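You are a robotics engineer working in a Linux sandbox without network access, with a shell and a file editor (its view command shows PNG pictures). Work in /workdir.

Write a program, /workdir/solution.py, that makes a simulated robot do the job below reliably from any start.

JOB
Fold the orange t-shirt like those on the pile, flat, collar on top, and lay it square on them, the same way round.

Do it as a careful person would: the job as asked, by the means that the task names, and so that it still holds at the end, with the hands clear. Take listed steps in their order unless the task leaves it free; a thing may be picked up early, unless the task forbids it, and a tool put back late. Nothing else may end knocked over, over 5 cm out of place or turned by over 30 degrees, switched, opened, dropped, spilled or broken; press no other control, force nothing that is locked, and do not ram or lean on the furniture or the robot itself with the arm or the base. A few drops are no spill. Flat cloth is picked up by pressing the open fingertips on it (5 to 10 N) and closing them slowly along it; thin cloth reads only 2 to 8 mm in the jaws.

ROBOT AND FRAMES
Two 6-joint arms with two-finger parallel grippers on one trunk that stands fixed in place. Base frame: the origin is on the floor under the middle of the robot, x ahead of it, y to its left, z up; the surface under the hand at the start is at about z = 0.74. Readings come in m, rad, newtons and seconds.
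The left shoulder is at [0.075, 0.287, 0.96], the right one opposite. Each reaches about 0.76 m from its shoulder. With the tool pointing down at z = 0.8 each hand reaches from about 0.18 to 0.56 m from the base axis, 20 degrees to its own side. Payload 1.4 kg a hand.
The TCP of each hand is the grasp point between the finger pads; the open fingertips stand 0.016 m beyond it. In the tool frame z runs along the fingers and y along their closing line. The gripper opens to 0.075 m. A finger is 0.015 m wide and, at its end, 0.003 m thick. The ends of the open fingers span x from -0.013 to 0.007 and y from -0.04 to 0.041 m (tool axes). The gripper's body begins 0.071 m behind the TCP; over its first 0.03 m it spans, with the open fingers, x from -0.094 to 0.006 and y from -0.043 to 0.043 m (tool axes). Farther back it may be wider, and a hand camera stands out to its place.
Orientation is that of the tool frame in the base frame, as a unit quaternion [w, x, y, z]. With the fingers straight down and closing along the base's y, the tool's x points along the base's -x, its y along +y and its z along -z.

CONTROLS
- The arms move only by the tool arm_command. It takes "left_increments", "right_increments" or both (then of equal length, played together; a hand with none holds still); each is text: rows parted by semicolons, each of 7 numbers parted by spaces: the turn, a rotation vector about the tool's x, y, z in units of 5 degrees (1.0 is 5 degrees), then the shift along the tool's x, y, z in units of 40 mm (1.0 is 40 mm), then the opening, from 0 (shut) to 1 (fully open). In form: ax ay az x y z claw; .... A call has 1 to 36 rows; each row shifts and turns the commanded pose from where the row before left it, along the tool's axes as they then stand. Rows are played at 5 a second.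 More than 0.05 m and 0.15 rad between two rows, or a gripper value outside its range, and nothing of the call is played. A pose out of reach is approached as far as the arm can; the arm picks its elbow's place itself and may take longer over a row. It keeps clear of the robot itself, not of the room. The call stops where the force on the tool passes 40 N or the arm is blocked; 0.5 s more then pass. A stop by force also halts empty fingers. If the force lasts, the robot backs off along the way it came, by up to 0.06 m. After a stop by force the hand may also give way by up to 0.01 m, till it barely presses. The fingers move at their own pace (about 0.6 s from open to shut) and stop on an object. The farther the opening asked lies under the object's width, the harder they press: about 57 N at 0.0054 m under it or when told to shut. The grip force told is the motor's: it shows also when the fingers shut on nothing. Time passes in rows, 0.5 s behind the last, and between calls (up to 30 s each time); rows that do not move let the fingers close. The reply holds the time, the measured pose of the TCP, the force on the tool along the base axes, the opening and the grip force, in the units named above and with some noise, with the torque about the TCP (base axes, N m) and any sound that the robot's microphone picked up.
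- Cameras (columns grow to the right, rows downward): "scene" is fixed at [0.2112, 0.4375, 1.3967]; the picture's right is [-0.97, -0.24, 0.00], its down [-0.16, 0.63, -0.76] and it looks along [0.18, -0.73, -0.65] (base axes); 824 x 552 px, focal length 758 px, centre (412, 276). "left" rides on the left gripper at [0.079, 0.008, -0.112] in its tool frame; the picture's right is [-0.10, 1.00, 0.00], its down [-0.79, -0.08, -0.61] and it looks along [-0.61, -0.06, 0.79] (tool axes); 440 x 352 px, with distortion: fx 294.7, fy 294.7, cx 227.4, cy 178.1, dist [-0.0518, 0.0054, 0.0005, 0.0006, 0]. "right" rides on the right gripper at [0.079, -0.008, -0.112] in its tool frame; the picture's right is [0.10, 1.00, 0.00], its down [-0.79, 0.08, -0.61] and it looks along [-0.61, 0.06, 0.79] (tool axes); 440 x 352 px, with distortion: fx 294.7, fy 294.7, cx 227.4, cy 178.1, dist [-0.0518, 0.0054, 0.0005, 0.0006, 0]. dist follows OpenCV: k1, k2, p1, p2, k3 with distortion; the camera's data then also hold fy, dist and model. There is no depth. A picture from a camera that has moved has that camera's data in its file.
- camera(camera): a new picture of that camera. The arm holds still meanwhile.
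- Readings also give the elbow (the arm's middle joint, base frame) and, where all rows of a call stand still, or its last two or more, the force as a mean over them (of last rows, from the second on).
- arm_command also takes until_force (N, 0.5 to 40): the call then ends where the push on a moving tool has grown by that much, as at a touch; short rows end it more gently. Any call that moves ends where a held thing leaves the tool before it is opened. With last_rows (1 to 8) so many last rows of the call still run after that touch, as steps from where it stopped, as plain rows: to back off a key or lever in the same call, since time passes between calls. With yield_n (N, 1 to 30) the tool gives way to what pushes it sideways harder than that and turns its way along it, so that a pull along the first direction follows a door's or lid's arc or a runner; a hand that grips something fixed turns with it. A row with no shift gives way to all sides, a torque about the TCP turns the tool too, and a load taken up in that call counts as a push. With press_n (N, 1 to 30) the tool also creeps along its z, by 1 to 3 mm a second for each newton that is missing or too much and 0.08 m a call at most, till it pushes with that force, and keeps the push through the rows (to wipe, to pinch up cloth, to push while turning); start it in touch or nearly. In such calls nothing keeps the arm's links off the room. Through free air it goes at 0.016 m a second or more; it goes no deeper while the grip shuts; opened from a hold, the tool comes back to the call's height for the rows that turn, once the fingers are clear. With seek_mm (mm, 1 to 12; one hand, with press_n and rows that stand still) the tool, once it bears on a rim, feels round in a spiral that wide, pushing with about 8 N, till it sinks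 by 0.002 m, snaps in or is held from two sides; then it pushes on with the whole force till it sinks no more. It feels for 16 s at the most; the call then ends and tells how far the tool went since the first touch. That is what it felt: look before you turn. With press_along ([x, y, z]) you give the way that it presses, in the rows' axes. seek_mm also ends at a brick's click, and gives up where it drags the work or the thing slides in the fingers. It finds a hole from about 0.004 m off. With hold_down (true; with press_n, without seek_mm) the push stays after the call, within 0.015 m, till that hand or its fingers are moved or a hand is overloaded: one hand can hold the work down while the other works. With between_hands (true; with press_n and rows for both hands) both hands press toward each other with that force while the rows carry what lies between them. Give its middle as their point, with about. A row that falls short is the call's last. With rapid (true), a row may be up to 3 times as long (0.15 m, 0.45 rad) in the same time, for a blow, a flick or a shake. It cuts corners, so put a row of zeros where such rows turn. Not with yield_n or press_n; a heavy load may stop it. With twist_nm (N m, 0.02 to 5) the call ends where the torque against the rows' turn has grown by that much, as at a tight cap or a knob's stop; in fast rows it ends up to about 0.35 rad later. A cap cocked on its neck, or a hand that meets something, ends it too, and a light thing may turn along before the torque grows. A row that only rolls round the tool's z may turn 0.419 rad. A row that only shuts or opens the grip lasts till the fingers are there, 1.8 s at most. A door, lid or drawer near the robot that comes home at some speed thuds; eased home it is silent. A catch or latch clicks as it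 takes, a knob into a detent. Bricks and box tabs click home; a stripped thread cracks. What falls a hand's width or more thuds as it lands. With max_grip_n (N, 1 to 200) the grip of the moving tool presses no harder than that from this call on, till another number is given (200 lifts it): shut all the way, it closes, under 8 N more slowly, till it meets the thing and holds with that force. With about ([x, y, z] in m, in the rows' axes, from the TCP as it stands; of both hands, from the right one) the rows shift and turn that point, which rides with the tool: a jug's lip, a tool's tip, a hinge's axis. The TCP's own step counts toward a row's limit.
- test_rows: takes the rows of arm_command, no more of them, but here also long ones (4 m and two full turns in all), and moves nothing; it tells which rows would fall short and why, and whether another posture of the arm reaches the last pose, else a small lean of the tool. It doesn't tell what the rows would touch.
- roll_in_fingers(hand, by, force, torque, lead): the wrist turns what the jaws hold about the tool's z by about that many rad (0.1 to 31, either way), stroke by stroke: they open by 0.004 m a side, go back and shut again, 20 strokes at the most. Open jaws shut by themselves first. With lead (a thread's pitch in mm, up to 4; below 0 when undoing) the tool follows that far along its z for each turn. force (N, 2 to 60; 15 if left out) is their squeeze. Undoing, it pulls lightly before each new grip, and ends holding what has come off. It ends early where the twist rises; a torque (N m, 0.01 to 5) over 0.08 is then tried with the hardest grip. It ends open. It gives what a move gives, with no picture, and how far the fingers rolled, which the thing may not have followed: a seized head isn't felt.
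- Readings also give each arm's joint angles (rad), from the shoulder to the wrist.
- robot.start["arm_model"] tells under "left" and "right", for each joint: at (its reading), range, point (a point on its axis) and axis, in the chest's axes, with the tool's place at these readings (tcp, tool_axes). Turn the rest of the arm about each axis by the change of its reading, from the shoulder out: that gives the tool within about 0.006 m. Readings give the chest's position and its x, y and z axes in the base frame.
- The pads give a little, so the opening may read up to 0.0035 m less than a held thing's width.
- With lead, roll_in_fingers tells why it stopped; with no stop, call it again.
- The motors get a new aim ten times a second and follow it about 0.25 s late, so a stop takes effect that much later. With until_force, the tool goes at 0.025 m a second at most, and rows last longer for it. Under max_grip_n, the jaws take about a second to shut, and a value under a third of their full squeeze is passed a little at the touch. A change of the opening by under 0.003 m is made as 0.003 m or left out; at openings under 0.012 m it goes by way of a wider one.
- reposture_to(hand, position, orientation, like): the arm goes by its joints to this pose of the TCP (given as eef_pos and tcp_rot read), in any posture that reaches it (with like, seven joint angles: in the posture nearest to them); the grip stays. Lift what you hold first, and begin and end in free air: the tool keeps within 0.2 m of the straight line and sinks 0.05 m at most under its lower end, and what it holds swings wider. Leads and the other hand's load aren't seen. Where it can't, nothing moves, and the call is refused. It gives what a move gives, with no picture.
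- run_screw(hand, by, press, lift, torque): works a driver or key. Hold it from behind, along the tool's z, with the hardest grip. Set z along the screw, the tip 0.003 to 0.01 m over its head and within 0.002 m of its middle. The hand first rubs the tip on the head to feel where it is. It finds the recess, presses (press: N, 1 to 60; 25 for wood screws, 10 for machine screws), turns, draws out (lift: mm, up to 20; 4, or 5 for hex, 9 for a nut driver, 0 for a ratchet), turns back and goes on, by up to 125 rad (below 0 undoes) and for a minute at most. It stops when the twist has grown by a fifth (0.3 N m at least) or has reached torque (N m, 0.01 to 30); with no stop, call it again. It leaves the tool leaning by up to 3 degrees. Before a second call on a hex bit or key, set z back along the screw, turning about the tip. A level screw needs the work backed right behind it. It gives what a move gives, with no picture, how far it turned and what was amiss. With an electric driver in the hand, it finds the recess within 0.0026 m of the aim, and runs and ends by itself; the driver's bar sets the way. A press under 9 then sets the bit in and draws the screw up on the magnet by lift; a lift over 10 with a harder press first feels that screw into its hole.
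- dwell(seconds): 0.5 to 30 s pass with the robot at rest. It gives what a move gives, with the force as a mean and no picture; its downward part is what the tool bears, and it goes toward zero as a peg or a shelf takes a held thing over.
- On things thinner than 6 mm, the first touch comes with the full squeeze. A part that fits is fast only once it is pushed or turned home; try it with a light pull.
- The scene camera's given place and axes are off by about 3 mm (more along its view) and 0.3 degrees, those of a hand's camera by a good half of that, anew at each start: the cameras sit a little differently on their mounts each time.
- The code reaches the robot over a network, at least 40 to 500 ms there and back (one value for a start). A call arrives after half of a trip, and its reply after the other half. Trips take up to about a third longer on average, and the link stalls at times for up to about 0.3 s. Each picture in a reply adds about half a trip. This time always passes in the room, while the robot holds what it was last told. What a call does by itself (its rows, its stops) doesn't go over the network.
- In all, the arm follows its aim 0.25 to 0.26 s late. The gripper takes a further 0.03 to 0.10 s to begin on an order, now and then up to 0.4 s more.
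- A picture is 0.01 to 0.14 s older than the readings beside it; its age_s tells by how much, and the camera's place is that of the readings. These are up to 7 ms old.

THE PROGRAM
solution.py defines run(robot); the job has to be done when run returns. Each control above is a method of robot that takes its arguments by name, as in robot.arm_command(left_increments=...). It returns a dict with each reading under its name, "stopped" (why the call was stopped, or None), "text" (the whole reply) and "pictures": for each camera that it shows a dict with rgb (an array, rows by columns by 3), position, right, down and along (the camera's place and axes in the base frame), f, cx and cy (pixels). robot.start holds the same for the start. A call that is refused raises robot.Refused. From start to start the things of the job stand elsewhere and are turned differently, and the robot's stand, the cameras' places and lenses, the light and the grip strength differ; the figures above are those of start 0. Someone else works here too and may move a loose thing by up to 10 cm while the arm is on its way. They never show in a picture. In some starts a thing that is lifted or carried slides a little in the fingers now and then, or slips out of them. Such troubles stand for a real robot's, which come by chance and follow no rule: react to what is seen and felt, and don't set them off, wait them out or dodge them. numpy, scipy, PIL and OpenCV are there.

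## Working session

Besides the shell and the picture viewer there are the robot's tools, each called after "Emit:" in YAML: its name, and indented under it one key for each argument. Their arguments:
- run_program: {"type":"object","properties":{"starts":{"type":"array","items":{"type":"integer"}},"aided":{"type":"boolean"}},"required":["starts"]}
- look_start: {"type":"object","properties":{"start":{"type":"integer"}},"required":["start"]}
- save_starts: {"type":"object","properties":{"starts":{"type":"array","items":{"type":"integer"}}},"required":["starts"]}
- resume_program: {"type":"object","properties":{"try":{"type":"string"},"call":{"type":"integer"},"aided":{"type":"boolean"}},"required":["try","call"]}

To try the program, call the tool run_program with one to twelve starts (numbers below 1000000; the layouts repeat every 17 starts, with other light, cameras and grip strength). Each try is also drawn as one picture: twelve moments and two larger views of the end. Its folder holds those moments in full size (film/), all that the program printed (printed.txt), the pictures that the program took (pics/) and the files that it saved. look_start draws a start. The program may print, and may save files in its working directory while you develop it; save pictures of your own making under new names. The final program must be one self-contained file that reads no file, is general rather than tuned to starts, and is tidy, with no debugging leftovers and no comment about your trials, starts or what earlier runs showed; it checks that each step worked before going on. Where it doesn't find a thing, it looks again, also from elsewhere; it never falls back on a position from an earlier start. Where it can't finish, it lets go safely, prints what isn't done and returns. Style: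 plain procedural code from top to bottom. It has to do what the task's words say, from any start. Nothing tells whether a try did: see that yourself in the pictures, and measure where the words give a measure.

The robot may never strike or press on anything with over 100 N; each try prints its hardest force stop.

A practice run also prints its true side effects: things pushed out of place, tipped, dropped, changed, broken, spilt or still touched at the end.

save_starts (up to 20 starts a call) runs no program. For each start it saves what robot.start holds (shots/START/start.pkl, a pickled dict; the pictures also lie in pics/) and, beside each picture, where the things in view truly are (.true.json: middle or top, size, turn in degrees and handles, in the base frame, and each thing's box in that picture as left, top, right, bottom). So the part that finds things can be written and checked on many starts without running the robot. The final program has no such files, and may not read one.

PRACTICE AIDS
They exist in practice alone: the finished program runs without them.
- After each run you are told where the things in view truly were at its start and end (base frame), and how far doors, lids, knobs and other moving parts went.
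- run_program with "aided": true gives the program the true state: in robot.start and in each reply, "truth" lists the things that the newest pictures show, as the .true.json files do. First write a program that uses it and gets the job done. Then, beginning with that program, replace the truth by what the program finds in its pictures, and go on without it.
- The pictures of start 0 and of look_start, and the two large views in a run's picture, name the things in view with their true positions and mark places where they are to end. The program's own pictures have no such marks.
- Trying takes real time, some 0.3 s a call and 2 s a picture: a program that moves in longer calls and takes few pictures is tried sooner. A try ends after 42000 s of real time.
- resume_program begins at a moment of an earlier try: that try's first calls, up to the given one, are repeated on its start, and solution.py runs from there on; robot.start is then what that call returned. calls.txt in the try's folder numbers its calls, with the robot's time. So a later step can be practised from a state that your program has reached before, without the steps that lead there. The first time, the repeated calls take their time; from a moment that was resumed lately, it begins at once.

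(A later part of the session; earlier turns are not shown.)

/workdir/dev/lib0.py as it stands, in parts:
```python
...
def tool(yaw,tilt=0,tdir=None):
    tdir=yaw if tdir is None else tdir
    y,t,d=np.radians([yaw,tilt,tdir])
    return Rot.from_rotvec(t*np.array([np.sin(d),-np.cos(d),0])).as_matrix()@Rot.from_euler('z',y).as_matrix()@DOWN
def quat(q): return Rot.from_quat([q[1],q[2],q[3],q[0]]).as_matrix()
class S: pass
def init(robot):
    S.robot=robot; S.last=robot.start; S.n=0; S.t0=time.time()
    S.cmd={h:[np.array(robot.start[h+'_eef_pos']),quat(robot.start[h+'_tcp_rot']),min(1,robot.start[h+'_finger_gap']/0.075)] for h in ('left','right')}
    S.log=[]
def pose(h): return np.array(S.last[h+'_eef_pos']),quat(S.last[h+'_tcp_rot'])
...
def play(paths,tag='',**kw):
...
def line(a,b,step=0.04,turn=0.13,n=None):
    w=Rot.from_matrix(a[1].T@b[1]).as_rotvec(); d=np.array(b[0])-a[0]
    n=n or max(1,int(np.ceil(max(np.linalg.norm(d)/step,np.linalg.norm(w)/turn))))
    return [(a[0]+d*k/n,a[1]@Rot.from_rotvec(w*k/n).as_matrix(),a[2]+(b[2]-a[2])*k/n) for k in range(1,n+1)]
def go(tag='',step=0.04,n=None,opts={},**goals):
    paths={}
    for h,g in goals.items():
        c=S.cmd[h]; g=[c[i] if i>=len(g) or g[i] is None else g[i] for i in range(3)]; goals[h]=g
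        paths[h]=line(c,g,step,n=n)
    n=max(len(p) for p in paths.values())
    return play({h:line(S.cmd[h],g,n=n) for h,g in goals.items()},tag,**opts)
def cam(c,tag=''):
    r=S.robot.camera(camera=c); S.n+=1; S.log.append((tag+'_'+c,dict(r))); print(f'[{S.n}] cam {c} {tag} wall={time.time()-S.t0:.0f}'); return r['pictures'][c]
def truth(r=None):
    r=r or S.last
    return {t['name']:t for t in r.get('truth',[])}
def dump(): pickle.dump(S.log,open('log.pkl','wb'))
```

View /workdir/runs/003_start9/film.png

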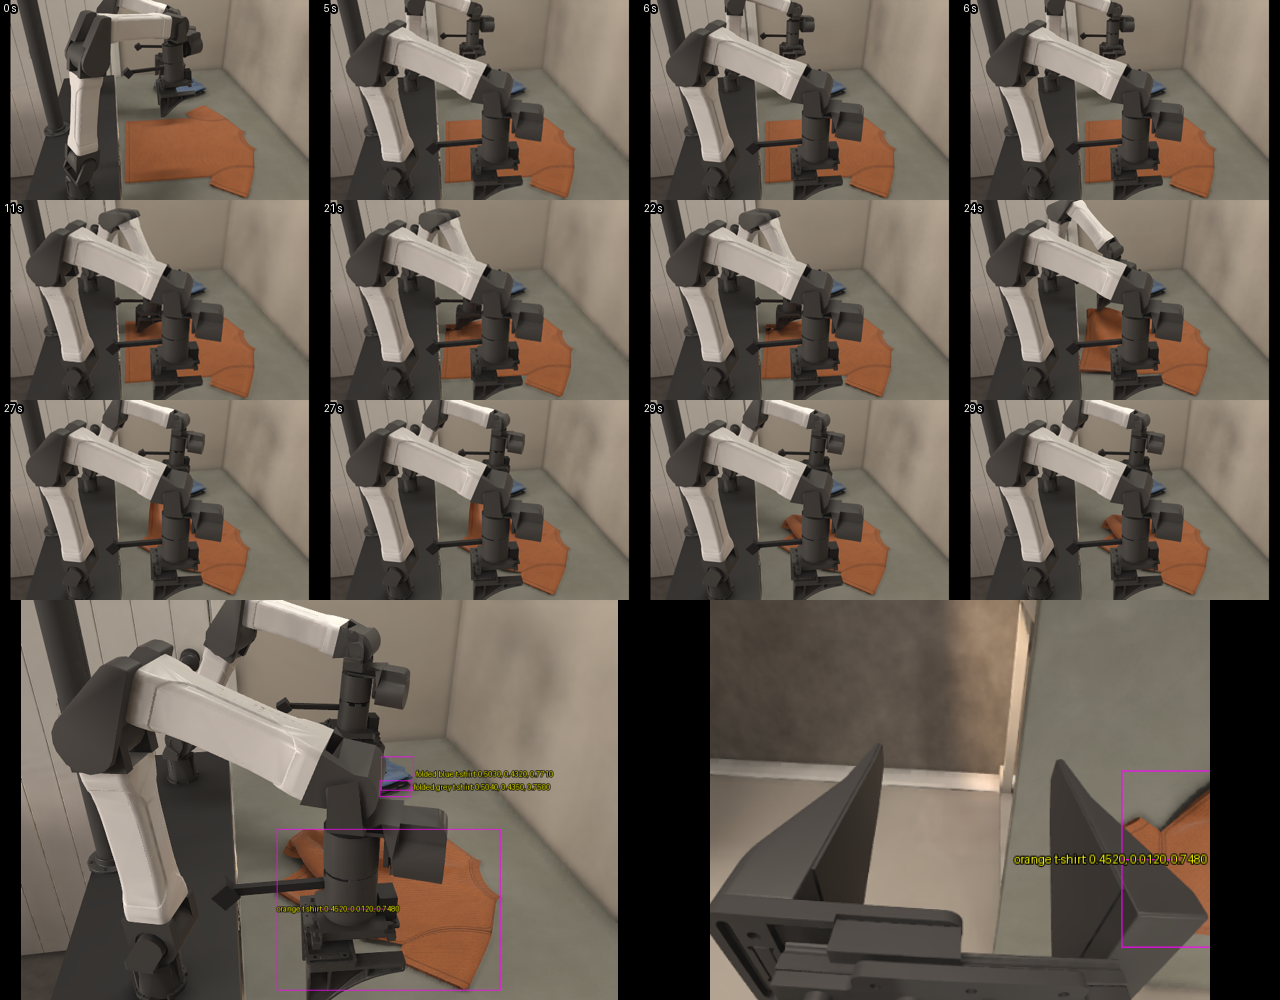

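```bash
cd /workdir/dev; cat > mont.py <<'EOF'
import sys,cv2,numpy as np,glob,os
# mont.py out cols height files...
out,cols,H=sys.argv[1],int(sys.argv[2]),int(sys.argv[3]); ims=[]
for f in sys.argv[4:]:
    im=cv2.imread(f); im=cv2.resize(im,(round(im.shape[1]*H/im.shape[0]),H),interpolation=cv2.INTER_AREA if H<im.shape[0] else cv2.INTER_CUBIC)
    cv2.putText(im,os.path.basename(f)[:-4],(4,16),0,0.55,(0,255,255),1,cv2.LINE_AA); ims.append(im)
rows=[np.hstack(ims[i:i+cols]) for i in range(0,len(ims),cols)]
W=max(r.shape[1] for r in rows)
cv2.imwrite(out,np.vstack([np.pad(r,((0,0),(0,W-r.shape[1]),(0,0))) for r in rows]))
EOF
cd ../runs/003_start9/pics; python3 /workdir/dev/mont.py /tmp/a.png 3 420 008_left.png 015_left.png 018_left.png 021_left.png 019_scene.png 022_scene.png; grep -o 'stopped in row.*' ../printed.txt | head -1
```

```text
stopped in row 7 (left hand): the force on the tool changed by as much as was asked; the commanded pose now lies on the row's line, as far along as the tool got
```

View /tmp/a.png

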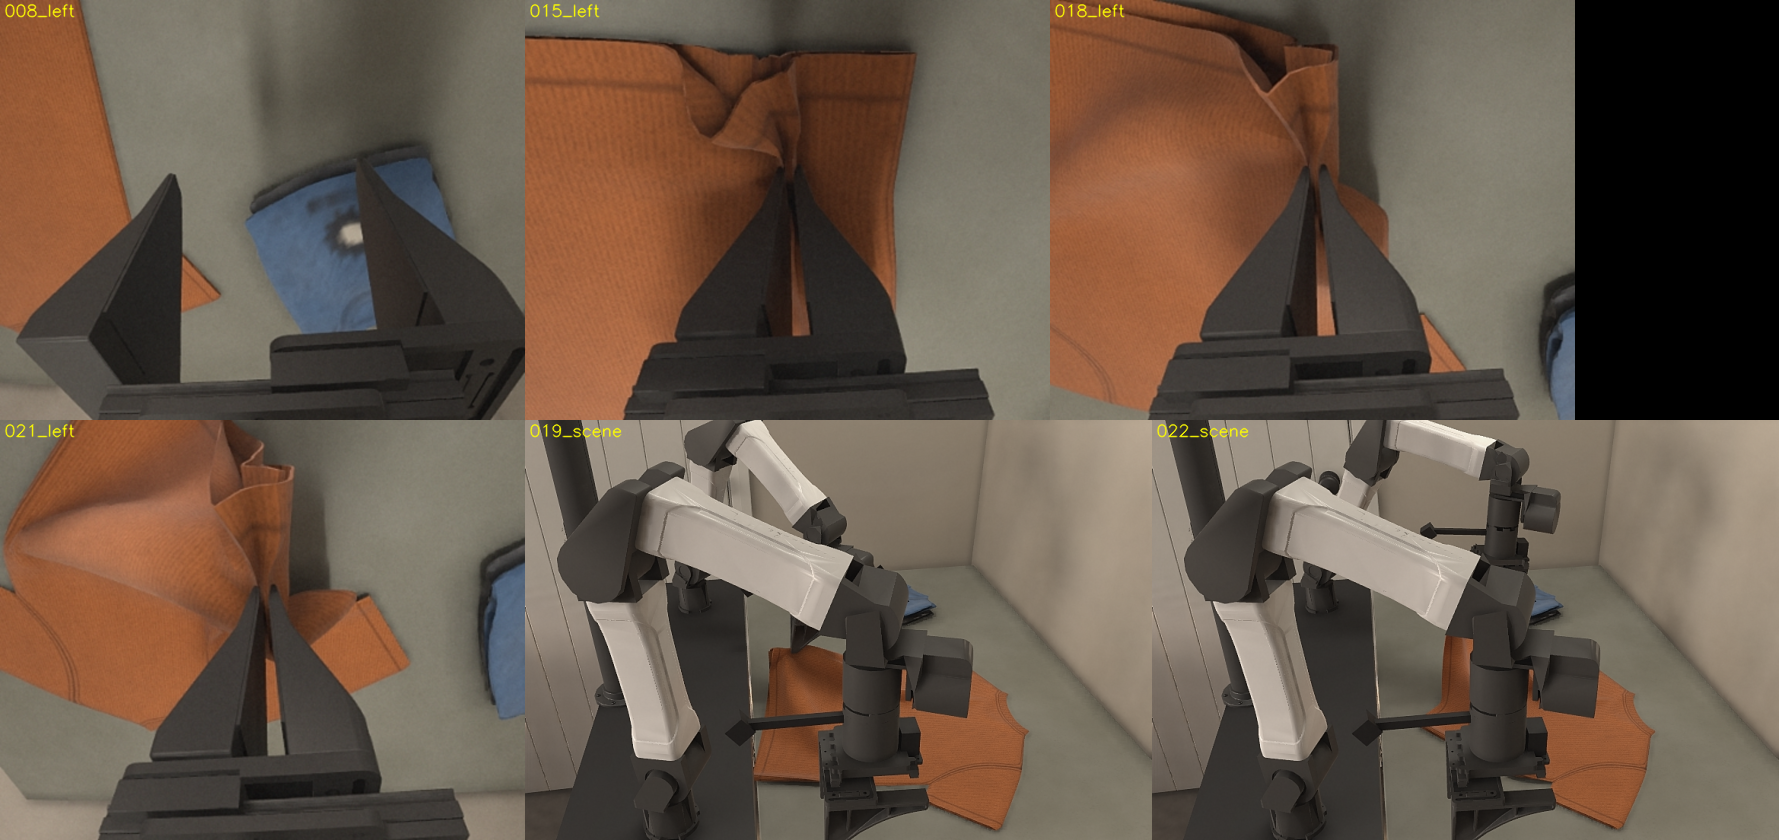

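```bash
cd /workdir/dev; which gcc cc g++ clang; cat > vis0.py <<'EOF'
import numpy as np, cv2, pickle, json
from scipy.spatial.transform import Rotation as Rot
np.set_printoptions(precision=4, suppress=True, linewidth=160)
def camR(p):
    R=np.array([p['right'],p['down'],p['along']]).T; u,_,v=np.linalg.svd(R); return u@v
def project(p,P,pos=None,R=None):
    R=camR(p) if R is None else R; pos=p['position'] if pos is None else pos
    c=(np.asarray(P)-pos)@R; z=np.maximum(c[...,2],1e-3); x=c[...,0]/z; y=c[...,1]/z
    if 'dist' in p:
        k1,k2,p1,p2,k3=p['dist']; r=np.minimum(x*x+y*y,2.5); s=1+k1*r+k2*r*r+k3*r**3
        x,y=x*s+2*p1*x*y+p2*(r+2*x*x),y*s+p1*(r+2*y*y)+2*p2*x*y
    return np.stack([p['cx']+p['f']*x,p['cy']+p.get('fy',p['f'])*y],-1)
def rays(p,uv):
    K=np.array([[p['f'],0,p['cx']],[0,p.get('fy',p['f']),p['cy']],[0,0,1.]])
    n=cv2.undistortPoints(np.asarray(uv,float).reshape(-1,1,2),K,np.array(p.get('dist',np.zeros(5)),float)).reshape(-1,2)
    return np.c_[n,np.ones(len(n))]
def truths(i):
    T={}
    for c in ('scene','left','right'):
        for t in json.load(open(f'/workdir/shots/{i}/pics/000_{c}.true.json'))['things']: T[t['name']]=t
    return T
def frame(t):
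    c=np.array(t['own_corners'])[:,:2]; o=(c[0]+c[1])/2; v=(c[1]-c[0])+(c[2]-c[3]); v/=np.linalg.norm(v)
    return o,np.array([v[1],-v[0]]),v
if __name__=='__main__':
    for i in range(17):
        T=truths(i); o,u,v=frame(T['orange t-shirt']); b=T['folded blue t-shirt']
        print(i,o,np.degrees(np.arctan2(u[1],u[0])).round(1),b['centre'],b['yaw']+90,((np.array(T['orange t-shirt']['own_corners']+[T['orange t-shirt']['neck']])[:,:2]-o)@np.c_[u,v]).ravel().round(3))
    s=pickle.load(open('/workdir/shots/9/start.pkl','rb')); p=s['pictures']['scene']
    o,u,v=frame(truths(9)['orange t-shirt'])
    a,b=np.meshgrid(np.arange(0.53,-0.03,-0.0005),np.arange(0.3,-0.3,-0.0005),indexing='ij')
    P=np.dstack([o+a[...,None]*u+b[...,None]*v,np.full(a.shape,0.743)])
    uv=project(p,P).astype('f4'); im=cv2.remap(p['rgb'],uv[...,0],uv[...,1],cv2.INTER_CUBIC)
    for k in range(-3,4): cv2.line(im,(600-200*k,0),(600-200*k,1120),(0,0,255),1)
    for k in range(6): cv2.line(im,(0,1060-200*k),(1200,1060-200*k),(0,0,255),1)
    cv2.imwrite('/tmp/a.png',im[...,::-1])
EOF
python3 vis0.py
```

```text
0 [ 0.1975 -0.0385] -2.3 [0.383, 0.349, 0.771] -5.0 [-0.    -0.183  0.     0.183  0.386  0.275  0.387 -0.274  0.484  0.001]
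1 [ 0.1825 -0.0445] 1.4 [0.422, 0.395, 0.771] -4.0 [-0.    -0.183  0.     0.183  0.387  0.275  0.387 -0.274  0.484  0.   ]
2 [ 0.1765 -0.0405] -0.1 [0.388, 0.411, 0.771] 29.0 [-0.    -0.183  0.     0.183  0.386  0.274  0.386 -0.275  0.484 -0.   ]
3 [ 0.2545 -0.111 ] -0.8 [0.501, 0.345, 0.771] -6.0 [-0.    -0.182  0.     0.182  0.386  0.274  0.386 -0.274  0.484  0.   ]which: no gcc in (/usr/local/sbin:/usr/local/bin:/usr/sbin:/usr/bin:/sbin:/bin)
which: no cc in (/usr/local/sbin:/usr/local/bin:/usr/sbin:/usr/bin:/sbin:/bin)
which: no g++ in (/usr/local/sbin:/usr/local/bin:/usr/sbin:/usr/bin:/sbin:/bin)
which: no clang in (/usr/local/sbin:/usr/local/bin:/usr/sbin:/usr/bin:/sbin:/bin)
Traceback (most recent call last):
  File "/workdir/dev/vis0.py", line 27, in <module>
    T=truths(i); o,u,v=frame(T['orange t-shirt']); b=T['folded blue t-shirt']
                                                     ~^^^^^^^^^^^^^^^^^^^^^^^
KeyError: 'folded blue t-shirt'
```

View /tmp/a.png

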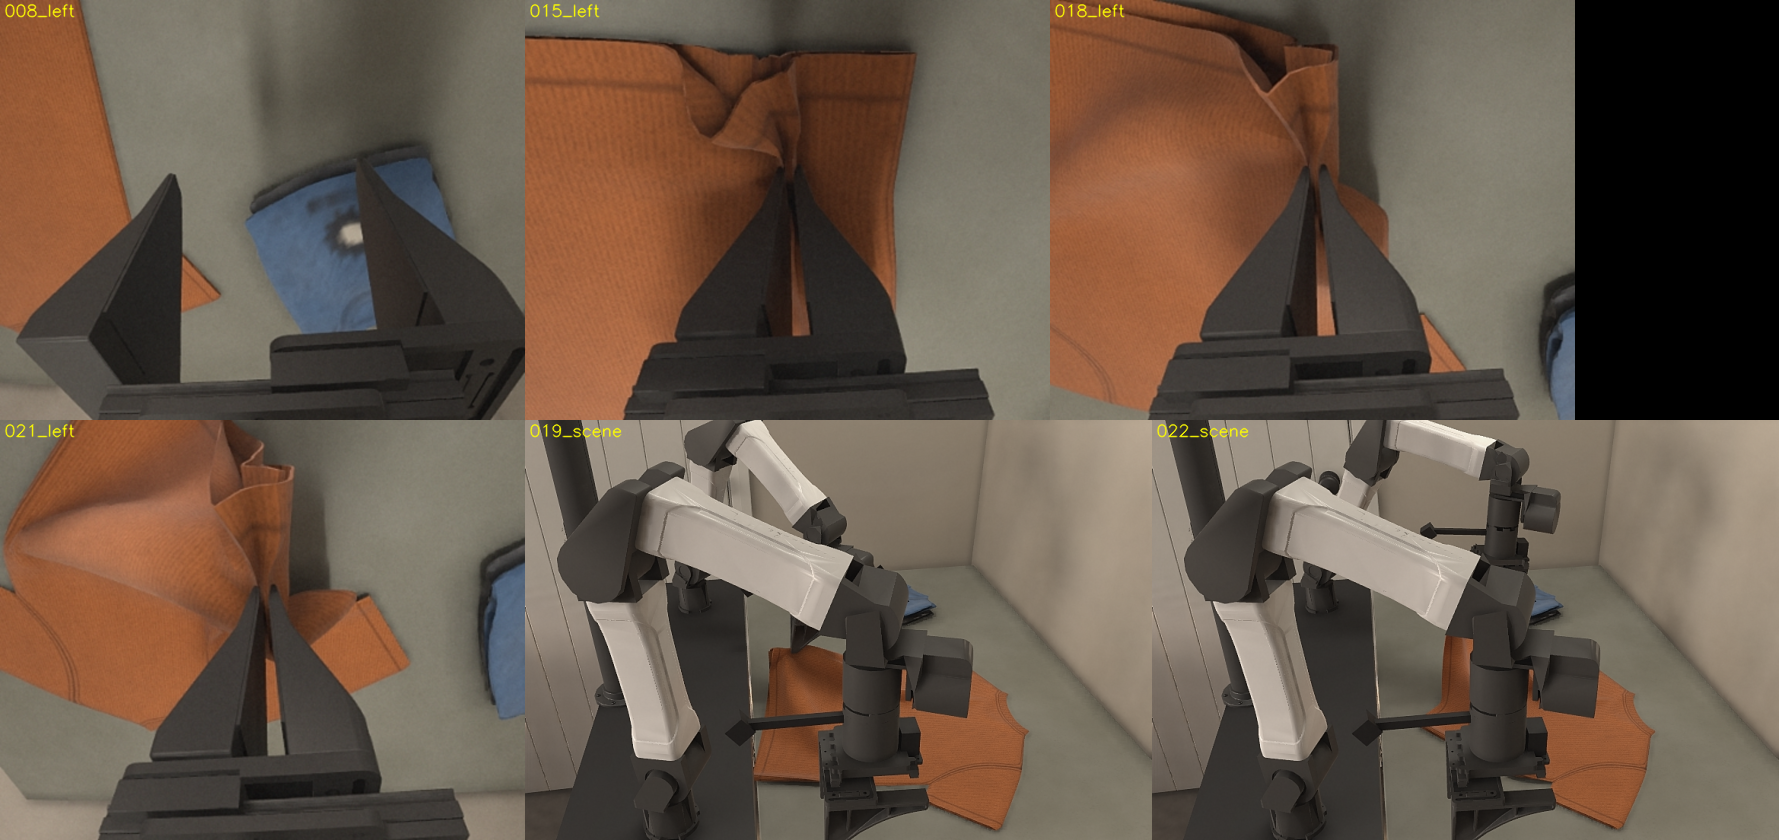

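```bash
cd /workdir/dev; cat ../shots/4/pics/000_scene.true.json; echo; sed -i "s/b=T\['folded blue t-shirt'\]/b=T.get('folded blue t-shirt',{'centre':None,'yaw':0})/" vis0.py; python3 vis0.py
```

```text
{"time_s": 0.0, "things": [{"name": "orange t-shirt", "centre": [0.507, 0.004, 0.742], "corners": [[0.251, -0.184, 0.742], [0.64, -0.268, 0.743], [0.628, 0.281, 0.743], [0.243, 0.18, 0.743]], "top_z": 0.748, "own_corners": [[0.251, -0.184, 0.742], [0.243, 0.18, 0.743], [0.628, 0.281, 0.743], [0.64, -0.268, 0.743]], "lies_open": 1.0, "neck": [0.731, 0.009, 0.742], "box": [244, 302, 824, 552]}]}
0 [ 0.1975 -0.0385] -2.3 [0.383, 0.349, 0.771] -5.0 [-0.    -0.183  0.     0.183  0.386  0.275  0.387 -0.274  0.484  0.001]
1 [ 0.1825 -0.0445] 1.4 [0.422, 0.395, 0.771] -4.0 [-0.    -0.183  0.     0.183  0.387  0.275  0.387 -0.274  0.484  0.   ]
2 [ 0.1765 -0.0405] -0.1 [0.388, 0.411, 0.771] 29.0 [-0.    -0.183  0.     0.183  0.386  0.274  0.386 -0.275  0.484 -0.   ]
3 [ 0.2545 -0.111 ] -0.8 [0.501, 0.345, 0.771] -6.0 [-0.    -0.182  0.     0.182  0.386  0.274  0.386 -0.274  0.484  0.   ]
4 [ 0.247 -0.002] 1.3 None 90 [ 0.    -0.182 -0.     0.182  0.387  0.275  0.387 -0.275  0.484  0.   ]
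5 [ 0.1775 -0.1245] 2.4 [0.362, 0.375, 0.771] 0.0 [-0.    -0.183  0.     0.183  0.386  0.275  0.386 -0.275  0.484 -0.001]
6 [ 0.241  -0.1045] 0.3 [0.526, 0.375, 0.771] -25.0 [ 0.    -0.183 -0.     0.183  0.387  0.274  0.387 -0.275  0.484 -0.   ]
7 [ 0.197 -0.028] 4.3 [0.435, 0.427, 0.771] 1.0 [ 0.    -0.183 -0.     0.183  0.387  0.275  0.386 -0.275  0.483 -0.   ]
8 [0.1935 0.0105] -5.8 [0.303, 0.45, 0.771] 14.0 [ 0.    -0.182 -0.     0.182  0.387  0.274  0.386 -0.275  0.484 -0.   ]
9 [0.188 0.001] -3.7 [0.503, 0.432, 0.771] 22.0 [-0.    -0.182  0.     0.182  0.386  0.274  0.387 -0.275  0.483  0.   ]
10 [ 0.264  -0.0865] -4.7 [0.535, 0.381, 0.771] -18.0 [-0.    -0.182  0.     0.182  0.387  0.274  0.387 -0.275  0.484  0.   ]
11 [ 0.2225 -0.0305] -5.8 [0.399, 0.404, 0.771] 21.0 [ 0.    -0.182 -0.     0.182  0.387  0.274  0.386 -0.275  0.484 -0.   ]
12 [ 0.202  -0.0185] -0.9 [0.442, 0.472, 0.771] -1.0 [-0.    -0.183  0.     0.183  0.387  0.275  0.387 -0.274  0.484  0.   ]
13 [ 0.287  -0.0865] -10.7 [0.427, 0.36, 0.771] -27.0 [-0.    -0.183  0.     0.183  0.386  0.274  0.386 -0.275  0.484 -0.001]
14 [ 0.1835 -0.1395] 3.3 [0.461, 0.351, 0.771] -9.0 [ 0.    -0.183 -0.     0.183  0.387  0.275  0.387 -0.274  0.484 -0.   ]
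15 [ 0.2335 -0.0015] -0.8 [0.515, 0.451, 0.771] 18.0 [ 0.    -0.183 -0.     0.183  0.387  0.274  0.386 -0.275  0.484 -0.001]
16 [ 0.197 -0.107] -1.2 [0.356, 0.334, 0.771] -8.0 [-0.    -0.182  0.     0.182  0.386  0.274  0.387 -0.274  0.484  0.   ]
```

View /tmp/a.png

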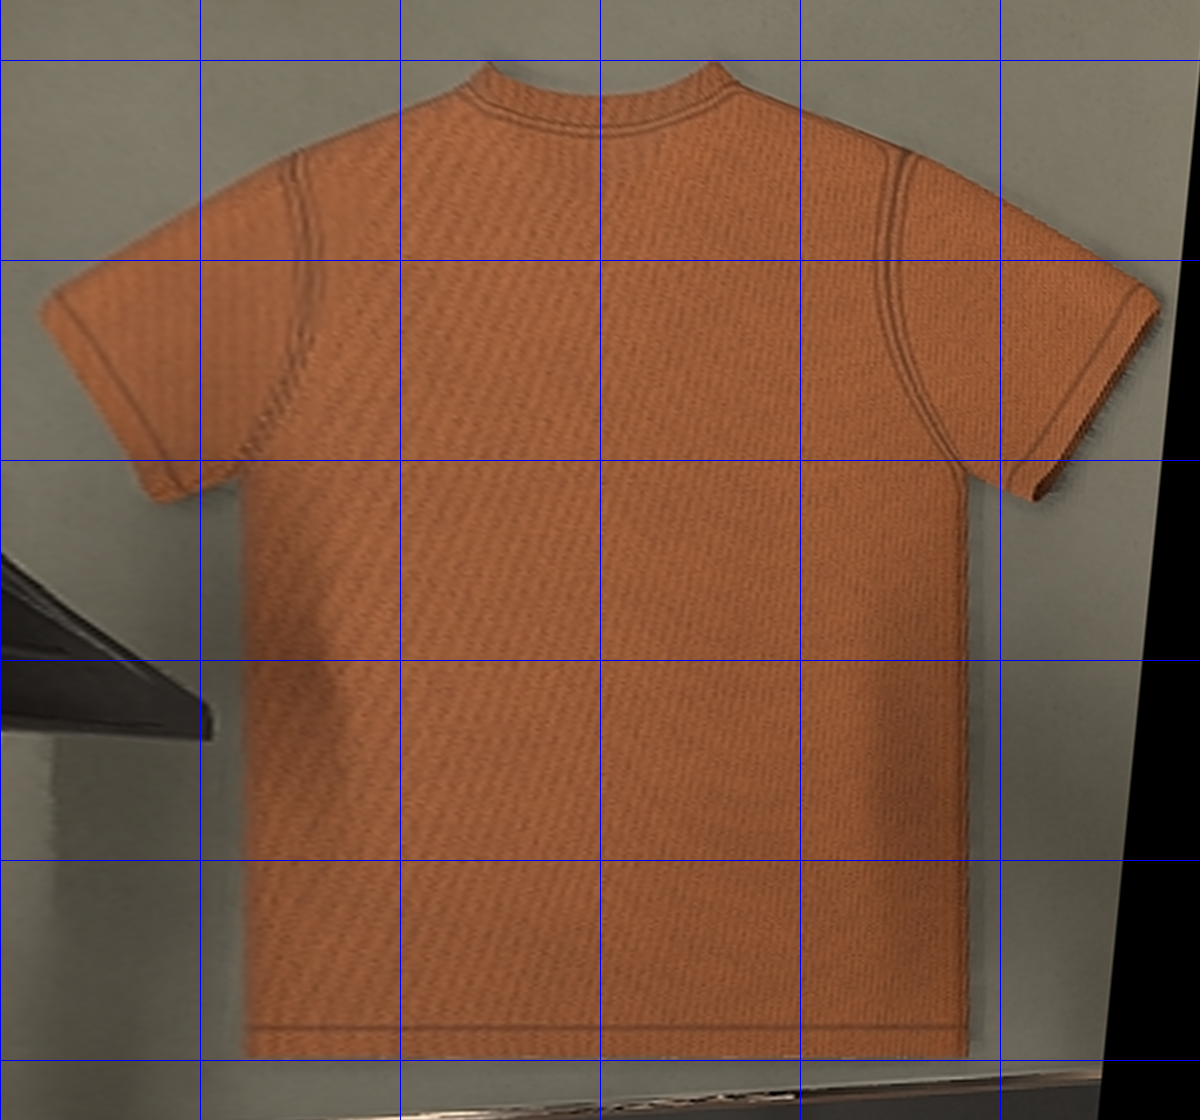

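```bash
cd /workdir/dev; cat > camerr.py <<'EOF'
from vis0 import *
from scipy.optimize import least_squares
HALF=[(0,0.1825),(0.296,0.1825),(0.279,0.22),(0.378,0.281),(0.387,0.275),(0.455,0.153),(0.487,0.070),(0.499,0.057),(0.487,0.03),(0.484,0)]
OUT=np.array(HALF+[(a,-b) for a,b in HALF[-2::-1]])
def sdist(P,poly=OUT):
    A=poly; D=np.roll(poly,-1,0)-A
    t=np.clip(((P[:,None]-A)*D).sum(-1)/(D*D).sum(-1),0,1); E=P[:,None]-A-t[...,None]*D
    d=np.linalg.norm(E,axis=-1); k=d.argmin(1); i=np.arange(len(P))
    return d[i,k]*np.sign(D[k,0]*E[i,k,1]-D[k,1]*E[i,k,0])
def orange(rgb):
    f=cv2.GaussianBlur(rgb,(0,0),0.8).astype(float)+4
    return ((f[...,0]-f[...,1])/(f[...,0]+f[...,1])>0.16)&(f[...,0]>1.6*f[...,2])
def gripmask(c):
    ims=np.array([pickle.load(open(f'/workdir/shots/{i}/start.pkl','rb'))['pictures'][c]['rgb'] for i in range(17)]).astype(float)
    g=(ims.max(-1)<100)&(np.ptp(ims,axis=-1)<14)
    m=(g.mean(0)>0.6).astype('u1'); m[275:]=1
    return cv2.dilate(m,np.ones((25,25),'u1'))
def edgepts(p,gm=None,step=3):
    m=orange(p['rgb']).astype('u1'); m=cv2.morphologyEx(m,cv2.MORPH_OPEN,np.ones((3,3),'u1'))
    cs,_=cv2.findContours(m,cv2.RETR_EXTERNAL,cv2.CHAIN_APPROX_NONE)
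    cs=[c[:,0] for c in cs if cv2.contourArea(c)>150]
    if not cs: return np.zeros((0,2))
    uv=np.vstack(cs)[::step]; H,W=m.shape
    ok=(uv[:,0]>3)&(uv[:,1]>3)&(uv[:,0]<W-4)&(uv[:,1]<H-4)
    if gm is not None: ok&=gm[uv[:,1],uv[:,0]]==0
    return uv[ok]+0.5
def fitcam(p,uv,tcp,o,u,v,sp=0.02):
    r=rays(p,uv); R=camR(p)
    def res(x):
        Q=Rot.from_rotvec(x[:3]).as_matrix(); pos=tcp+x[3:]+Q@(p['position']-tcp); d=r@(Q@R).T
        s=(0.743-pos[2])/d[:,2]; P=pos+s[:,None]*d
        return np.r_[sdist((P[:,:2]-o)@np.c_[u,v])/s*p['f'],x[3:]/sp]
    x=np.zeros(6)
    for fs in (10,3,1): x=least_squares(res,x,loss='cauchy',f_scale=fs,x_scale=0.01).x
    return x,np.median(np.abs(res(x)))
if __name__=='__main__':
  for c in ('left','right'):
    gm=gripmask(c); np.save(f'gm_{c}.npy',gm)
    for i in range(17):
        s=pickle.load(open(f'/workdir/shots/{i}/start.pkl','rb')); p=s['pictures'][c]
        uv=edgepts(p,gm); x,e=fitcam(p,uv,np.array(s[c+'_eef_pos']),*frame(truths(i)['orange t-shirt']))
        print(c,i,len(uv),'rot',np.degrees(x[:3]).round(1),'tcp',(x[3:]*1000).round(1),e.round(2),p['f'],p['cx'],p['cy'])
EOF
python3 camerr.py
```

```text
left 0 160 rot [ 0.9 -0.6  2.7] tcp [-6.7  2.5  2.4] 0.39 294.7 227.4 178.1
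left 1 148 rot [ 1.6 -0.6 -0.7] tcp [-5.9  4.3  1.5] 0.34 294.7 227.4 178.1
left 2 158 rot [-0.3  0.2  0.5] tcp [-11.1   3.6   3. ] 0.36 294.7 227.4 178.1
left 3 215 rot [ 0.5 -1.3  3.5] tcp [-3.7 -0.4  7.6] 0.32 294.7 227.4 178.1
left 4 200 rot [ 0.   0.5 -0.6] tcp [-6.6  5.2  1. ] 0.32 294.7 227.4 178.1
left 5 149 rot [ 0.5  1.8 -1.3] tcp [-1.8  0.2  6. ] 0.38 294.7 227.4 178.1
left 6 210 rot [1.4 0.4 1.3] tcp [1.1 5.5 6.4] 0.29 294.7 227.4 178.1
left 7 127 rot [-0.7  2.8  1.7] tcp [1.7 4.9 4.1] 0.3 294.7 227.4 178.1
left 8 108 rot [-0.3  1.7  4.5] tcp [-4.1  2.3  0.8] 0.28 294.7 227.4 178.1
left 9 131 rot [-0.5  3.   2.3] tcp [-0.8  6.9 -3.9] 0.29 294.7 227.4 178.1
left 10 183 rot [-0.6 -2.1  0.9] tcp [-5.  -2.1 -0.8] 0.25 294.7 227.4 178.1
left 11 150 rot [-1.2 -1.6  0.5] tcp [-8.5 -3.6 -0.9] 0.37 294.7 227.4 178.1
left 12 168 rot [-1.9 -2.7  0.7] tcp [-3.4 -6.9  1.8] 0.48 294.7 227.4 178.1
left 13 213 rot [ 2.1 -1.6 -2.9] tcp [-3.  -1.1  4.7] 0.29 294.7 227.4 178.1
left 14 189 rot [-2.9  0.2 -1.2] tcp [ 3.2 -4.9 -1. ] 0.43 294.7 227.4 178.1
left 15 184 rot [ 1.7  2.  -0.7] tcp [-0.2  8.5  6.7] 0.31 294.7 227.4 178.1
left 16 127 rot [0.6 2.  0. ] tcp [1.6 3.9 3.4] 0.3 294.7 227.4 178.1
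right 0 172 rot [ 2.2 -3.3  0.9] tcp [-5.   8.9  2.2] 0.31 294.7 227.4 178.1
right 1 125 rot [-1.3 -0.   2.5] tcp [-0.  -5.3 -4.1] 0.32 294.7 227.4 178.1
right 2 134 rot [ 2.3 -1.8  1.9] tcp [-5.2  0.1 -0.2] 0.36 294.7 227.4 178.1
right 3 202 rot [-1.8 -3.  -1.9] tcp [-1.6 -2.1 -0.7] 0.3 294.7 227.4 178.1
right 4 205 rot [7.3 1.8 2.3] tcp [ 12.9 -56.5 -28.9] 0.38 294.7 227.4 178.1
right 5 122 rot [ 1.  -2.5 -0.9] tcp [-1.6 -1.4  0.7] 0.3 294.7 227.4 178.1
right 6 128 rot [ 1.3 -0.2 -0.6] tcp [-23.7  -1.1   5.2] 0.81 294.7 227.4 178.1
right 7 170 rot [-0.8  0.5  2.4] tcp [ 0.9 -1.5  0.2] 0.38 294.7 227.4 178.1
right 8 150 rot [ 2.4 -2.9  0.7] tcp [-5.6  6.6  0.6] 0.42 294.7 227.4 178.1
right 9 123 rot [-2.8 -3.7 -3.6] tcp [ 2.  -0.7 -0.6] 0.33 294.7 227.4 178.1
right 10 192 rot [ 2.3 -4.3 -0.3] tcp [-5.   8.2  2.7] 0.31 294.7 227.4 178.1
right 11 117 rot [-0.8  1.3  1.7] tcp [-2.2 -2.5  3.4] 0.35 294.7 227.4 178.1
right 12 121 rot [-0.6 -2.4 -0.9] tcp [-1.5 -2.  -4.2] 0.4 294.7 227.4 178.1
right 13 189 rot [ 1.  -0.4 -1.4] tcp [-5.  -2.5  1.5] 0.27 294.7 227.4 178.1
right 14 115 rot [ 2.2 -4.5  1. ] tcp [ 1.6 -1.4 -8.3] 0.39 294.7 227.4 178.1
right 15 179 rot [0.9 2.2 2. ] tcp [-5.3 -7.7  4.3] 0.34 294.7 227.4 178.1
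right 16 180 rot [0.8 3.8 1.5] tcp [ 1.1 -7.7  5.2] 0.4 294.7 227.4 178.1
```

```bash
cd /workdir/dev; cat > lib1.py <<'EOF'
SIDE={'left':1,'right':-1}
def joints(h,P,R):
    """analytic joint angles (turn, shoulder, elbow, wrist pitch, wrist yaw, roll) and stretch"""
    W=np.array(P)-0.1664*R[:,2]-0.0439*R[:,0]-[0.06,0.3*SIDE[h],0.96]
    az=np.arctan2(W[1],W[0]); e=np.array([np.cos(az),np.sin(az),0]); n=np.array([-e[1],e[0],0])
    z=R[:,2]; pitch=np.arctan2(-z[2],z@e); yaw=np.arcsin(np.clip(z@n,-1,1))
    d=np.cos(pitch)*e-[0,0,np.sin(pitch)]; up=np.cross(d,n)
    roll=np.arctan2(R[:,1]@up,-R[:,0]@up)
    r=W@e-0.02-0.074*np.cos(pitch); hz=W[2]+0.074*np.sin(pitch); L=np.hypot(r,hz)
    a,b=0.264,0.2523; Lc=min(L,a+b-1e-6)
    el=np.arctan2(hz,r); ua=el+np.arccos(np.clip((a*a+Lc*Lc-b*b)/(2*a*Lc),-1,1)); fa=el-np.arccos(np.clip((b*b+Lc*Lc-a*a)/(2*b*Lc),-1,1))-0.2409
    return np.array([az,np.pi/2-ua,ua-fa,pitch+fa,yaw,roll]),L
def reach(h,P,R,slack=0.0):
    q,L=joints(h,P,R)
    return 0.12<L<0.507-slack and abs(q[3])<1.5 and abs(q[4])<1.45 and abs(q[5])<2.0
def lean(h,P,yaw,tdir=None,least=0,most=60):
    for t in np.arange(least,most+1,2.0):
        if reach(h,P,tool(yaw,t,tdir)): return t
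    print('UNREACH',h,P,yaw); return most
def azim(h,P): return np.degrees(np.arctan2(P[1]-0.3*SIDE[h],P[0]-0.06))
def tipoff(R): return R@np.array([-0.003,0,0.016])
def low(R,g=0):
    c=np.array([[x,y,0.016] for x in (-0.013,0.007) for y in (-g*0.0375-0.002,g*0.0375+0.002)])@R.T
    return c[:,2].min()
def at(P,R,g=0):
    "TCP that puts the fingertips at P (lowest point at P[2])"
    o=tipoff(R); return np.array([P[0]-o[0],P[1]-o[1],P[2]-low(R,g)])
def sync(h):
    p,R=pose(h); S.cmd[h][0]=p
def route(pts,step=0.04,turn=0.13):
    "pts: {hand:[poses]} equal length; rows through all of them"
    out={h:[] for h in pts}; cur={h:S.cmd[h] for h in pts}
    for k in range(len(next(iter(pts.values())))):
        n=max(len(line(cur[h],pts[h][k],step,turn)) for h in pts)
        for h in pts: out[h]+=line(cur[h],pts[h][k],n=n); cur[h]=pts[h][k]
    return out
def touch(h,depth=0.03,force=5):
    c=S.cmd[h]; z0=c[0][2]; off=pose(h)[0][2]-z0
    r=go('touch',step=0.01,opts=dict(until_force=force),**{h:(c[0]-[0,0,depth],)})
    if r['stopped']: S.cmd[h][0]=np.array([*S.cmd[h][0][:2],pose(h)[0][2]-off])
    print('   tip z',pose(h)[0][2]+low(pose(h)[1],c[2]))
def shirt_frame(t):
    c=np.array(t['own_corners'])[:,:2]; o=(c[0]+c[1])/2; v=(c[1]-c[0])+(c[2]-c[3]); v/=np.linalg.norm(v)
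    return o,np.array([v[1],-v[0]]),v
def lookpose(h,C,aim,head):
    "tool pose that puts the camera at C looking at aim, the picture's down toward azimuth head"
    s=SIDE[h]; M=np.array([[-0.10*s,1,0],[-0.79,-0.08*s,-0.61],[-0.61,-0.06*s,0.79]]).T; u,_,v=np.linalg.svd(M); M=u@v
    a=np.array(aim,float)-C; a/=np.linalg.norm(a); d=np.array([np.cos(np.radians(head)),np.sin(np.radians(head)),0]); d-=a*(d@a); d/=np.linalg.norm(d)
    R=np.c_[np.cross(d,a),d,a]@M.T
    return np.array(C)-R@np.array([0.079,0.008*s,-0.112]),R
EOF
cat lib0.py lib1.py > t.py; cat >> t.py <<'EOF'
s=pickle.load(open('../shots/0/start.pkl','rb'))
for h in SIDE: print(joints(h,s[h+'_eef_pos'],quat(s[h+'_tcp_rot'])),s[h+'_joint angles'])
for h in SIDE:
  for head in (-120,-90,-60,0,60,90,120):
    best=[]
    for x,y in ((0.3,0),(0.4,0),(0.45,0),(0.4,0.3*SIDE[h]),(0.5,0.4*SIDE[h])):
        zs=[z for z in np.arange(0.95,1.4,0.01) if reach(h,*lookpose(h,np.array([x,y,z]),[x,y,0.74],head))]
        best.append(round(max(zs),2) if zs else 0)
    print(h,head,np.array(best))
EOF
python3 t.py
```

```text
(array([-0.7291,  0.2142,  1.5439,  1.3769, -0.0075, -0.7192]), np.float64(0.41060775538031513)) [0.73, 0.213, 0.0, 1.545, 1.377, 1.564, 0.719]
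(array([0.6812, 0.1162, 1.548 , 1.4708, 0.005 , 0.6752]), np.float64(0.4099647443917616)) [0.681, 0.117, 0.0, 1.546, 1.471, 1.566, 0.674]
left -120 [1.   0.95 0.   1.24 0.  ]
left -90 [0.   0.   0.   1.13 1.14]
left -60 [0.   0.   0.   1.01 0.  ]
left 0 [0 0 0 0 0]
left 60 [1.21 1.14 1.07 1.02 0.  ]
left 90 [0.   0.   0.   1.13 0.96]
left 120 [0.   0.   0.   1.24 1.17]
right -120 [0.   0.   0.   1.24 1.17]
right -90 [0.   0.   0.   1.13 0.96]
right -60 [1.21 1.14 1.07 1.02 0.  ]
right 0 [0 0 0 0 0]
right 60 [0.   0.   0.   1.01 0.  ]
right 90 [0.   0.   0.   1.13 1.14]
right 120 [1.   0.95 0.   1.24 0.  ]
```

```bash
cd /workdir/dev; cat >> lib1.py <<'EOF'
def best_look(h,T,top=1.25,avoid=None):
    best=None; T=np.array(T,float)
    for head in range(-150,151,15):
        e=np.array([np.cos(np.radians(head)),np.sin(np.radians(head)),0]); n=np.array([-e[1],e[0],0])
        for z in np.arange(1.06,top+0.001,0.03):
            for b in (-0.05,0,0.05,0.1,0.15):
                for sd in (-0.12,-0.06,0,0.06,0.12):
                    sc=z-2.0*(b*b+sd*sd)-0.0002*abs(head)
                    if best and sc<best[0]: continue
                    C=np.array([T[0],T[1],z])-b*e+sd*n
                    P,R=lookpose(h,C,T+e*0.16*(z-0.74),head)
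                    if reach(h,P,R,0.01) and abs(joints(h,P,R)[0][3])<1.45 and P[0]>0.2: best=(sc,P,R,C,head)
    return best[1],best[2]
def park(h): return (np.array([0.25,0.42*SIDE[h],0.97]),tool(0,15),1)
def survey(h,T,tag):
    P,R=best_look(h,T); go('look',**{h:(P,R,1)}); cam(h,tag)
EOF
cat > e2.py <<'EOF'
VF=0.107
def side_fold(s,o,u,v):
    far,near=('left','right') if s>0 else ('right','left')
    W=lambda a,b,z=0.742: np.r_[o+a*u+s*b*v,z]
    yaw=np.degrees(np.arctan2(u[1],u[0]))
    G={far:0.036,near:0.030}; A={far:(0.358,0.243),near:(0.022,0.170)}
    T={h:lean(h,at(W(*A[h],0.77),tool(yaw)),yaw) for h in G}
    R={h:tool(yaw,T[h]) for h in G}; print('tilts',T)
    play(route({h:[(at(W(*A[h],0.88),R[h]),R[h],G[h]/0.075),(at(W(*A[h],0.765),R[h]),R[h],G[h]/0.075)] for h in G}),'over')
    for h in G: cam(h,'over')
    for h in G: touch(h,0.04)
    go('deeper',n=1,**{h:(S.cmd[h][0]-[0,0,0.004],) for h in G})
    play({h:line(S.cmd[h],[*S.cmd[h][:2],0],n=7) for h in G},'close')
    for h in G: cam(h,'closed')
    pts={h:[] for h in G}
    for f in np.linspace(0,1,7)[1:]:
        for h in G:
            w=A[h][1]-G[h]/2-VF; a=np.pi*f
            b=VF+w*np.cos(a)+G[h]/2*(1-f)**2; z=0.748+0.012*f+w*(0.75 if h==far else 0.9)*np.sin(a)
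            P=W(A[h][0],b,z)
            if h==far: Q=tool(yaw,lean(h,at(P,tool(yaw,20)),yaw,least=T[h]))
            else: Q=tool(yaw,45*f,yaw+90*s)
            pts[h].append((at(P,Q),Q,0))
    play(route(pts,0.025),'fold')
    for h in G: cam(h,'folded')
    pts={}
    for h in G:
        p,Q,_=S.cmd[h]; d=np.r_[-s*v,0]
        pts[h]=[(p,Q,0.15),(p+d*0.004+[0,0,0.003],Q,0.3),(p+d*0.03+[0,0,0.02],Q,0.35),(p+d*0.03+[-0.03,0,0.1],Q,0.35)]
    play(route(pts,0.03),'release')
def run(robot):
    init(robot); t=truth(); o,u,v=shirt_frame(t['orange t-shirt'])
    side_fold(-1,o,u,v)
    go('park',left=park('left'),right=park('right')); cam('scene','fold1')
    side_fold(1,o,u,v)
    go('park',left=park('left'),right=park('right'))
    survey('right',np.r_[o+0.25*u,0.74],'fold2'); cam('scene','fold2')
    go('park',right=park('right')); cam('scene','fold2')
    dump()
EOF
cat lib0.py lib1.py e2.py > ../solution.py
```

```text
(no output)
```

Emit:
run_program:
  starts: [7]
  aided: true

```text
start 7: the program ran to its end; ended at 49 s after 34 calls; force stops 0; side effects: none; picture: runs/004_start7/film.png
truly, at the start (base frame, m): orange t-shirt middle [0.456, -0.009, 0.742], its own corners (two of the hem, then the upper outer ends) [[0.211, -0.21, 0.742], [0.183, 0.154, 0.742], [0.562, 0.275, 0.743], [0.603, -0.273, 0.743]], the middle of its top edge [0.679, 0.008, 0.742], 100% lying open; folded blue t-shirt middle [0.435, 0.427, 0.771], turned -89.0 degrees; folded grey t-shirt middle [0.435, 0.429, 0.75], turned -90.0 degrees
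truly, at the end (base frame, m): orange t-shirt middle [0.456, -0.009, 0.742], its own corners (two of the hem, then the upper outer ends) [[0.211, -0.21, 0.742], [0.183, 0.154, 0.742], [0.562, 0.275, 0.743], [0.603, -0.273, 0.743]], the middle of its top edge [0.679, 0.008, 0.742], 100% lying open
t=28.8 wall=21 left p=[ 0.2756 -0.0276  0.9563] err=[-257.0558 -268.6895  215.3   ] rot=[-2.3  1.2 -2.4] F=[3.0, -3.2, 0.8] gap=0.036 gf=0.1 stop=None
   tip z 0.9392301785553702
[20] touch t=31.4 wall=22 right p=[ 0.4631 -0.2496  0.9423] err=[ 259.9793 -392.5489  201.3   ] rot=[-0.3 -4.  -1.2] F=[4.4, 0.3, 0.7] gap=0.0304 gf=0.0 stop=None
   tip z 0.9256837021273617
[21] deeper t=32.5 wall=23 left p=[ 0.2763 -0.0286  0.9524] err=[-256.3558 -269.6895  215.4   ] rot=[-2.6  0.9 -2.4] F=[1.4, -1.9, 0.6] gap=0.036 gf=0.1 stop=None
[21] deeper t=32.5 wall=23 right p=[ 0.4636 -0.249   0.9382] err=[ 260.4793 -391.9489  201.2   ] rot=[-0.3 -4.3 -1.2] F=[3.9, 0.7, 0.9] gap=0.0304 gf=0.0 stop=None
[22] close t=36.0 wall=25 left p=[ 0.2773 -0.0292  0.9524] err=[-255.3558 -270.2895  215.4   ] rot=[-2.9  0.8 -2.5] F=[1.4, -1.5, 0.1] gap=0.0 gf=42.7 stop=None
[22] close t=36.0 wall=25 right p=[ 0.4652 -0.2482  0.9383] err=[ 262.0793 -391.1489  201.3   ] rot=[-0.3 -5.1 -1.3] F=[-2.4, 0.0, -1.4] gap=0.0 gf=43.1 stop=None
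[23] cam left closed wall=26
[24] cam right closed wall=27
[25] fold t=39.0 wall=28 left p=[ 0.2812 -0.0401  0.9942] err=[-263.4782  -27.3732  216.7865] rot=[-4.9 28.1 -3.9] F=[-2.5, 2.5, -1.8] gap=0.0 gf=43.4 stop=None
[25] fold t=39.0 wall=28 right p=[ 0.4662 -0.2584  0.9756] err=[ 253.8517 -279.3838  202.8721] rot=[-40.1  -7.9  -4.1] F=[-3.4, -0.3, -1.2] gap=0.0 gf=43.1 stop=None
[26] cam left folded wall=29
[27] cam right folded wall=29
[28] release t=42.1 wall=31 left p=[ 0.2809 -0.0408  0.9944] err=[-236.0415    1.8413  116.9865] rot=[-4.8 28.2 -3.7] F=[-3.3, 4.1, -1.0] gap=0.022 gf=0.0 stop=None
[28] release t=42.1 wall=31 right p=[ 0.4641 -0.2584  0.9825] err=[ 279.4884 -249.4693  109.7721] rot=[-39.9  -7.8  -3.7] F=[-5.0, -1.8, -1.5] gap=0.022 gf=0.0 stop=None
[29] park t=43.5 wall=32 left p=[0.2536 0.0311 1.0127] err=[   3.6 -388.9   42.7] rot=[-2.5 17.4  1.6] F=[1.1, -1.4, 0.6] gap=0.033 gf=0.0 stop=None
[29] park t=43.5 wall=32 right p=[ 0.4645 -0.2761  1.0039] err=[214.5 143.9  33.9] rot=[2.6 8.2 2.8] F=[-3.5, 0.3, -1.9] gap=0.0336 gf=0.0 stop=None
[30] look t=44.9 wall=33 right p=[ 0.4644 -0.2746  1.0041] err=[  99.0865 -227.6514 -103.2997] rot=[-31.1 -25.5  75.5] F=[-5.2, 0.2, -1.8] gap=0.075 gf=0.1 stop=None
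[31] cam right fold2 wall=33
[32] cam scene fold2 wall=35
[33] park t=47.6 wall=35 right p=[ 0.4703 -0.2783  1.0056] err=[220.3 141.7  35.6] rot=[1.9 7.4 4.1] F=[-4.5, 0.2, -2.3] gap=0.075 gf=0.1 stop=None
[34] cam scene fold2 wall=37
```

```bash
cd /workdir/runs/004_start7; grep -vE '^(left|right|chest|t:)' printed.txt | cut -c1-330 | head -24
```

```text
tilts {'right': np.float64(10.0), 'left': np.float64(14.0)}
[1] over t=2.6 wall=2 right p=[ 0.5246 -0.2201  0.9157] err=[-41.9958  23.6316 133.7275] rot=[ 0.1  0.7 -1.3] F=[-4.0, 0.0, -1.7] gap=0.043 gf=0.1 stop=None
[1] over t=2.6 wall=2 left p=[ 0.2483 -0.1165  0.9103] err=[ 23.2998  79.8674 128.0818] rot=[-1.3  3.  -1.9] F=[-1.1, 3.2, -1.0] gap=0.0379 gf=0.0 stop=None
[2] cam right over wall=2
[3] cam left over wall=3
[4] touch t=5.6 wall=4 right p=[ 0.5195 -0.2221  0.9109] err=[-47.0958  21.6316 168.9275] rot=[-0.3  2.  -0.9] F=[-5.3, -0.8, -0.1] gap=0.036 gf=0.0 stop=stopped in row 2 (right hand): the force on the tool changed by as much as was asked; the commanded pose now lies on the row's line, as far along as the tool got
stopped in row 2 (right hand): the force on the tool changed by as much as was asked; the commanded pose now lies on the row's line, as far along as the tool got
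   tip z 0.894035067662856
[5] touch t=8.2 wall=6 left p=[ 0.2453 -0.1141  0.8735] err=[ 20.2998  82.2674 131.2818] rot=[-0.7  3.3 -1.6] F=[0.4, 0.2, 2.3] gap=0.03 gf=0.0 stop=None
   tip z 0.8563376628965209
[6] deeper t=9.4 wall=7 right p=[ 0.5158 -0.2233  0.9061] err=[-50.7958  20.4316 132.9275] rot=[-0.4  3.  -1. ] F=[1.6, -0.2, 1.4] gap=0.036 gf=0.2 stop=None
[6] deeper t=9.4 wall=7 left p=[ 0.2445 -0.1135  0.8687] err=[ 19.4998  82.8674 130.4818] rot=[-0.6  3.3 -1.6] F=[-0.2, 0.5, 1.0] gap=0.03 gf=0.1 stop=None
[7] close t=13.5 wall=9 right p=[ 0.5179 -0.2228  0.9051] err=[-48.6958  20.9316 131.9275] rot=[-0.4  2.5 -1. ] F=[-0.1, 0.3, 0.7] gap=0.0 gf=43.1 stop=None
[7] close t=13.5 wall=9 left p=[ 0.2447 -0.1147  0.8675] err=[ 19.6998  81.6674 129.2818] rot=[-0.8  3.2 -1.6] F=[0.2, 0.2, 0.5] gap=0.0 gf=42.8 stop=None
[8] cam right closed wall=10
[9] cam left closed wall=10
[10] fold t=16.7 wall=12 right p=[ 0.5217 -0.1923  0.9495] err=[ -21.7672 -201.5444  172.0507] rot=[-0.7 16.1 -0.3] F=[-5.1, -1.7, -1.9] gap=0.0 gf=43.7 stop=None
[10] fold t=16.7 wall=12 left p=[ 0.2516 -0.0892  0.918 ] err=[ 32.0566 -15.083  145.2721] rot=[35.4  5.3 -1.3] F=[1.8, -3.4, -0.1] gap=0.0 gf=42.9 stop=None
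[11] cam right folded wall=12
[12] cam left folded wall=13
[13] release t=20.5 wall=15 right p=[ 0.5223 -0.1883  0.951 ] err=[  11.096  -227.4589   73.5507] rot=[-0.7 15.8 -0.3] F=[-4.5, -1.6, -2.0] gap=0.0251 gf=0.2 stop=None
[13] release t=20.5 wall=15 left p=[ 0.2545 -0.085   0.9388] err=[ 67.2199 -40.7975  66.0721] rot=[34.3  4.8 -1.6] F=[2.0, -2.8, 1.0] gap=0.0251 gf=0.1 stop=None
[14] park t=22.1 wall=16 left p=[ 0.2729 -0.0284  1.002 ] err=[  22.9 -448.4   32. ] rot=[-4.  15.5  1.7] F=[0.2, 0.6, -1.0] gap=0.037 gf=0.1 stop=None
[14] park t=22.1 wall=16 right p=[ 0.4634 -0.2879  0.983 ] err=[213.4 132.1  13. ] rot=[-1.1  9.7  1.2] F=[3.1, 0.3, 0.7] gap=0.037 gf=0.0 stop=None
```

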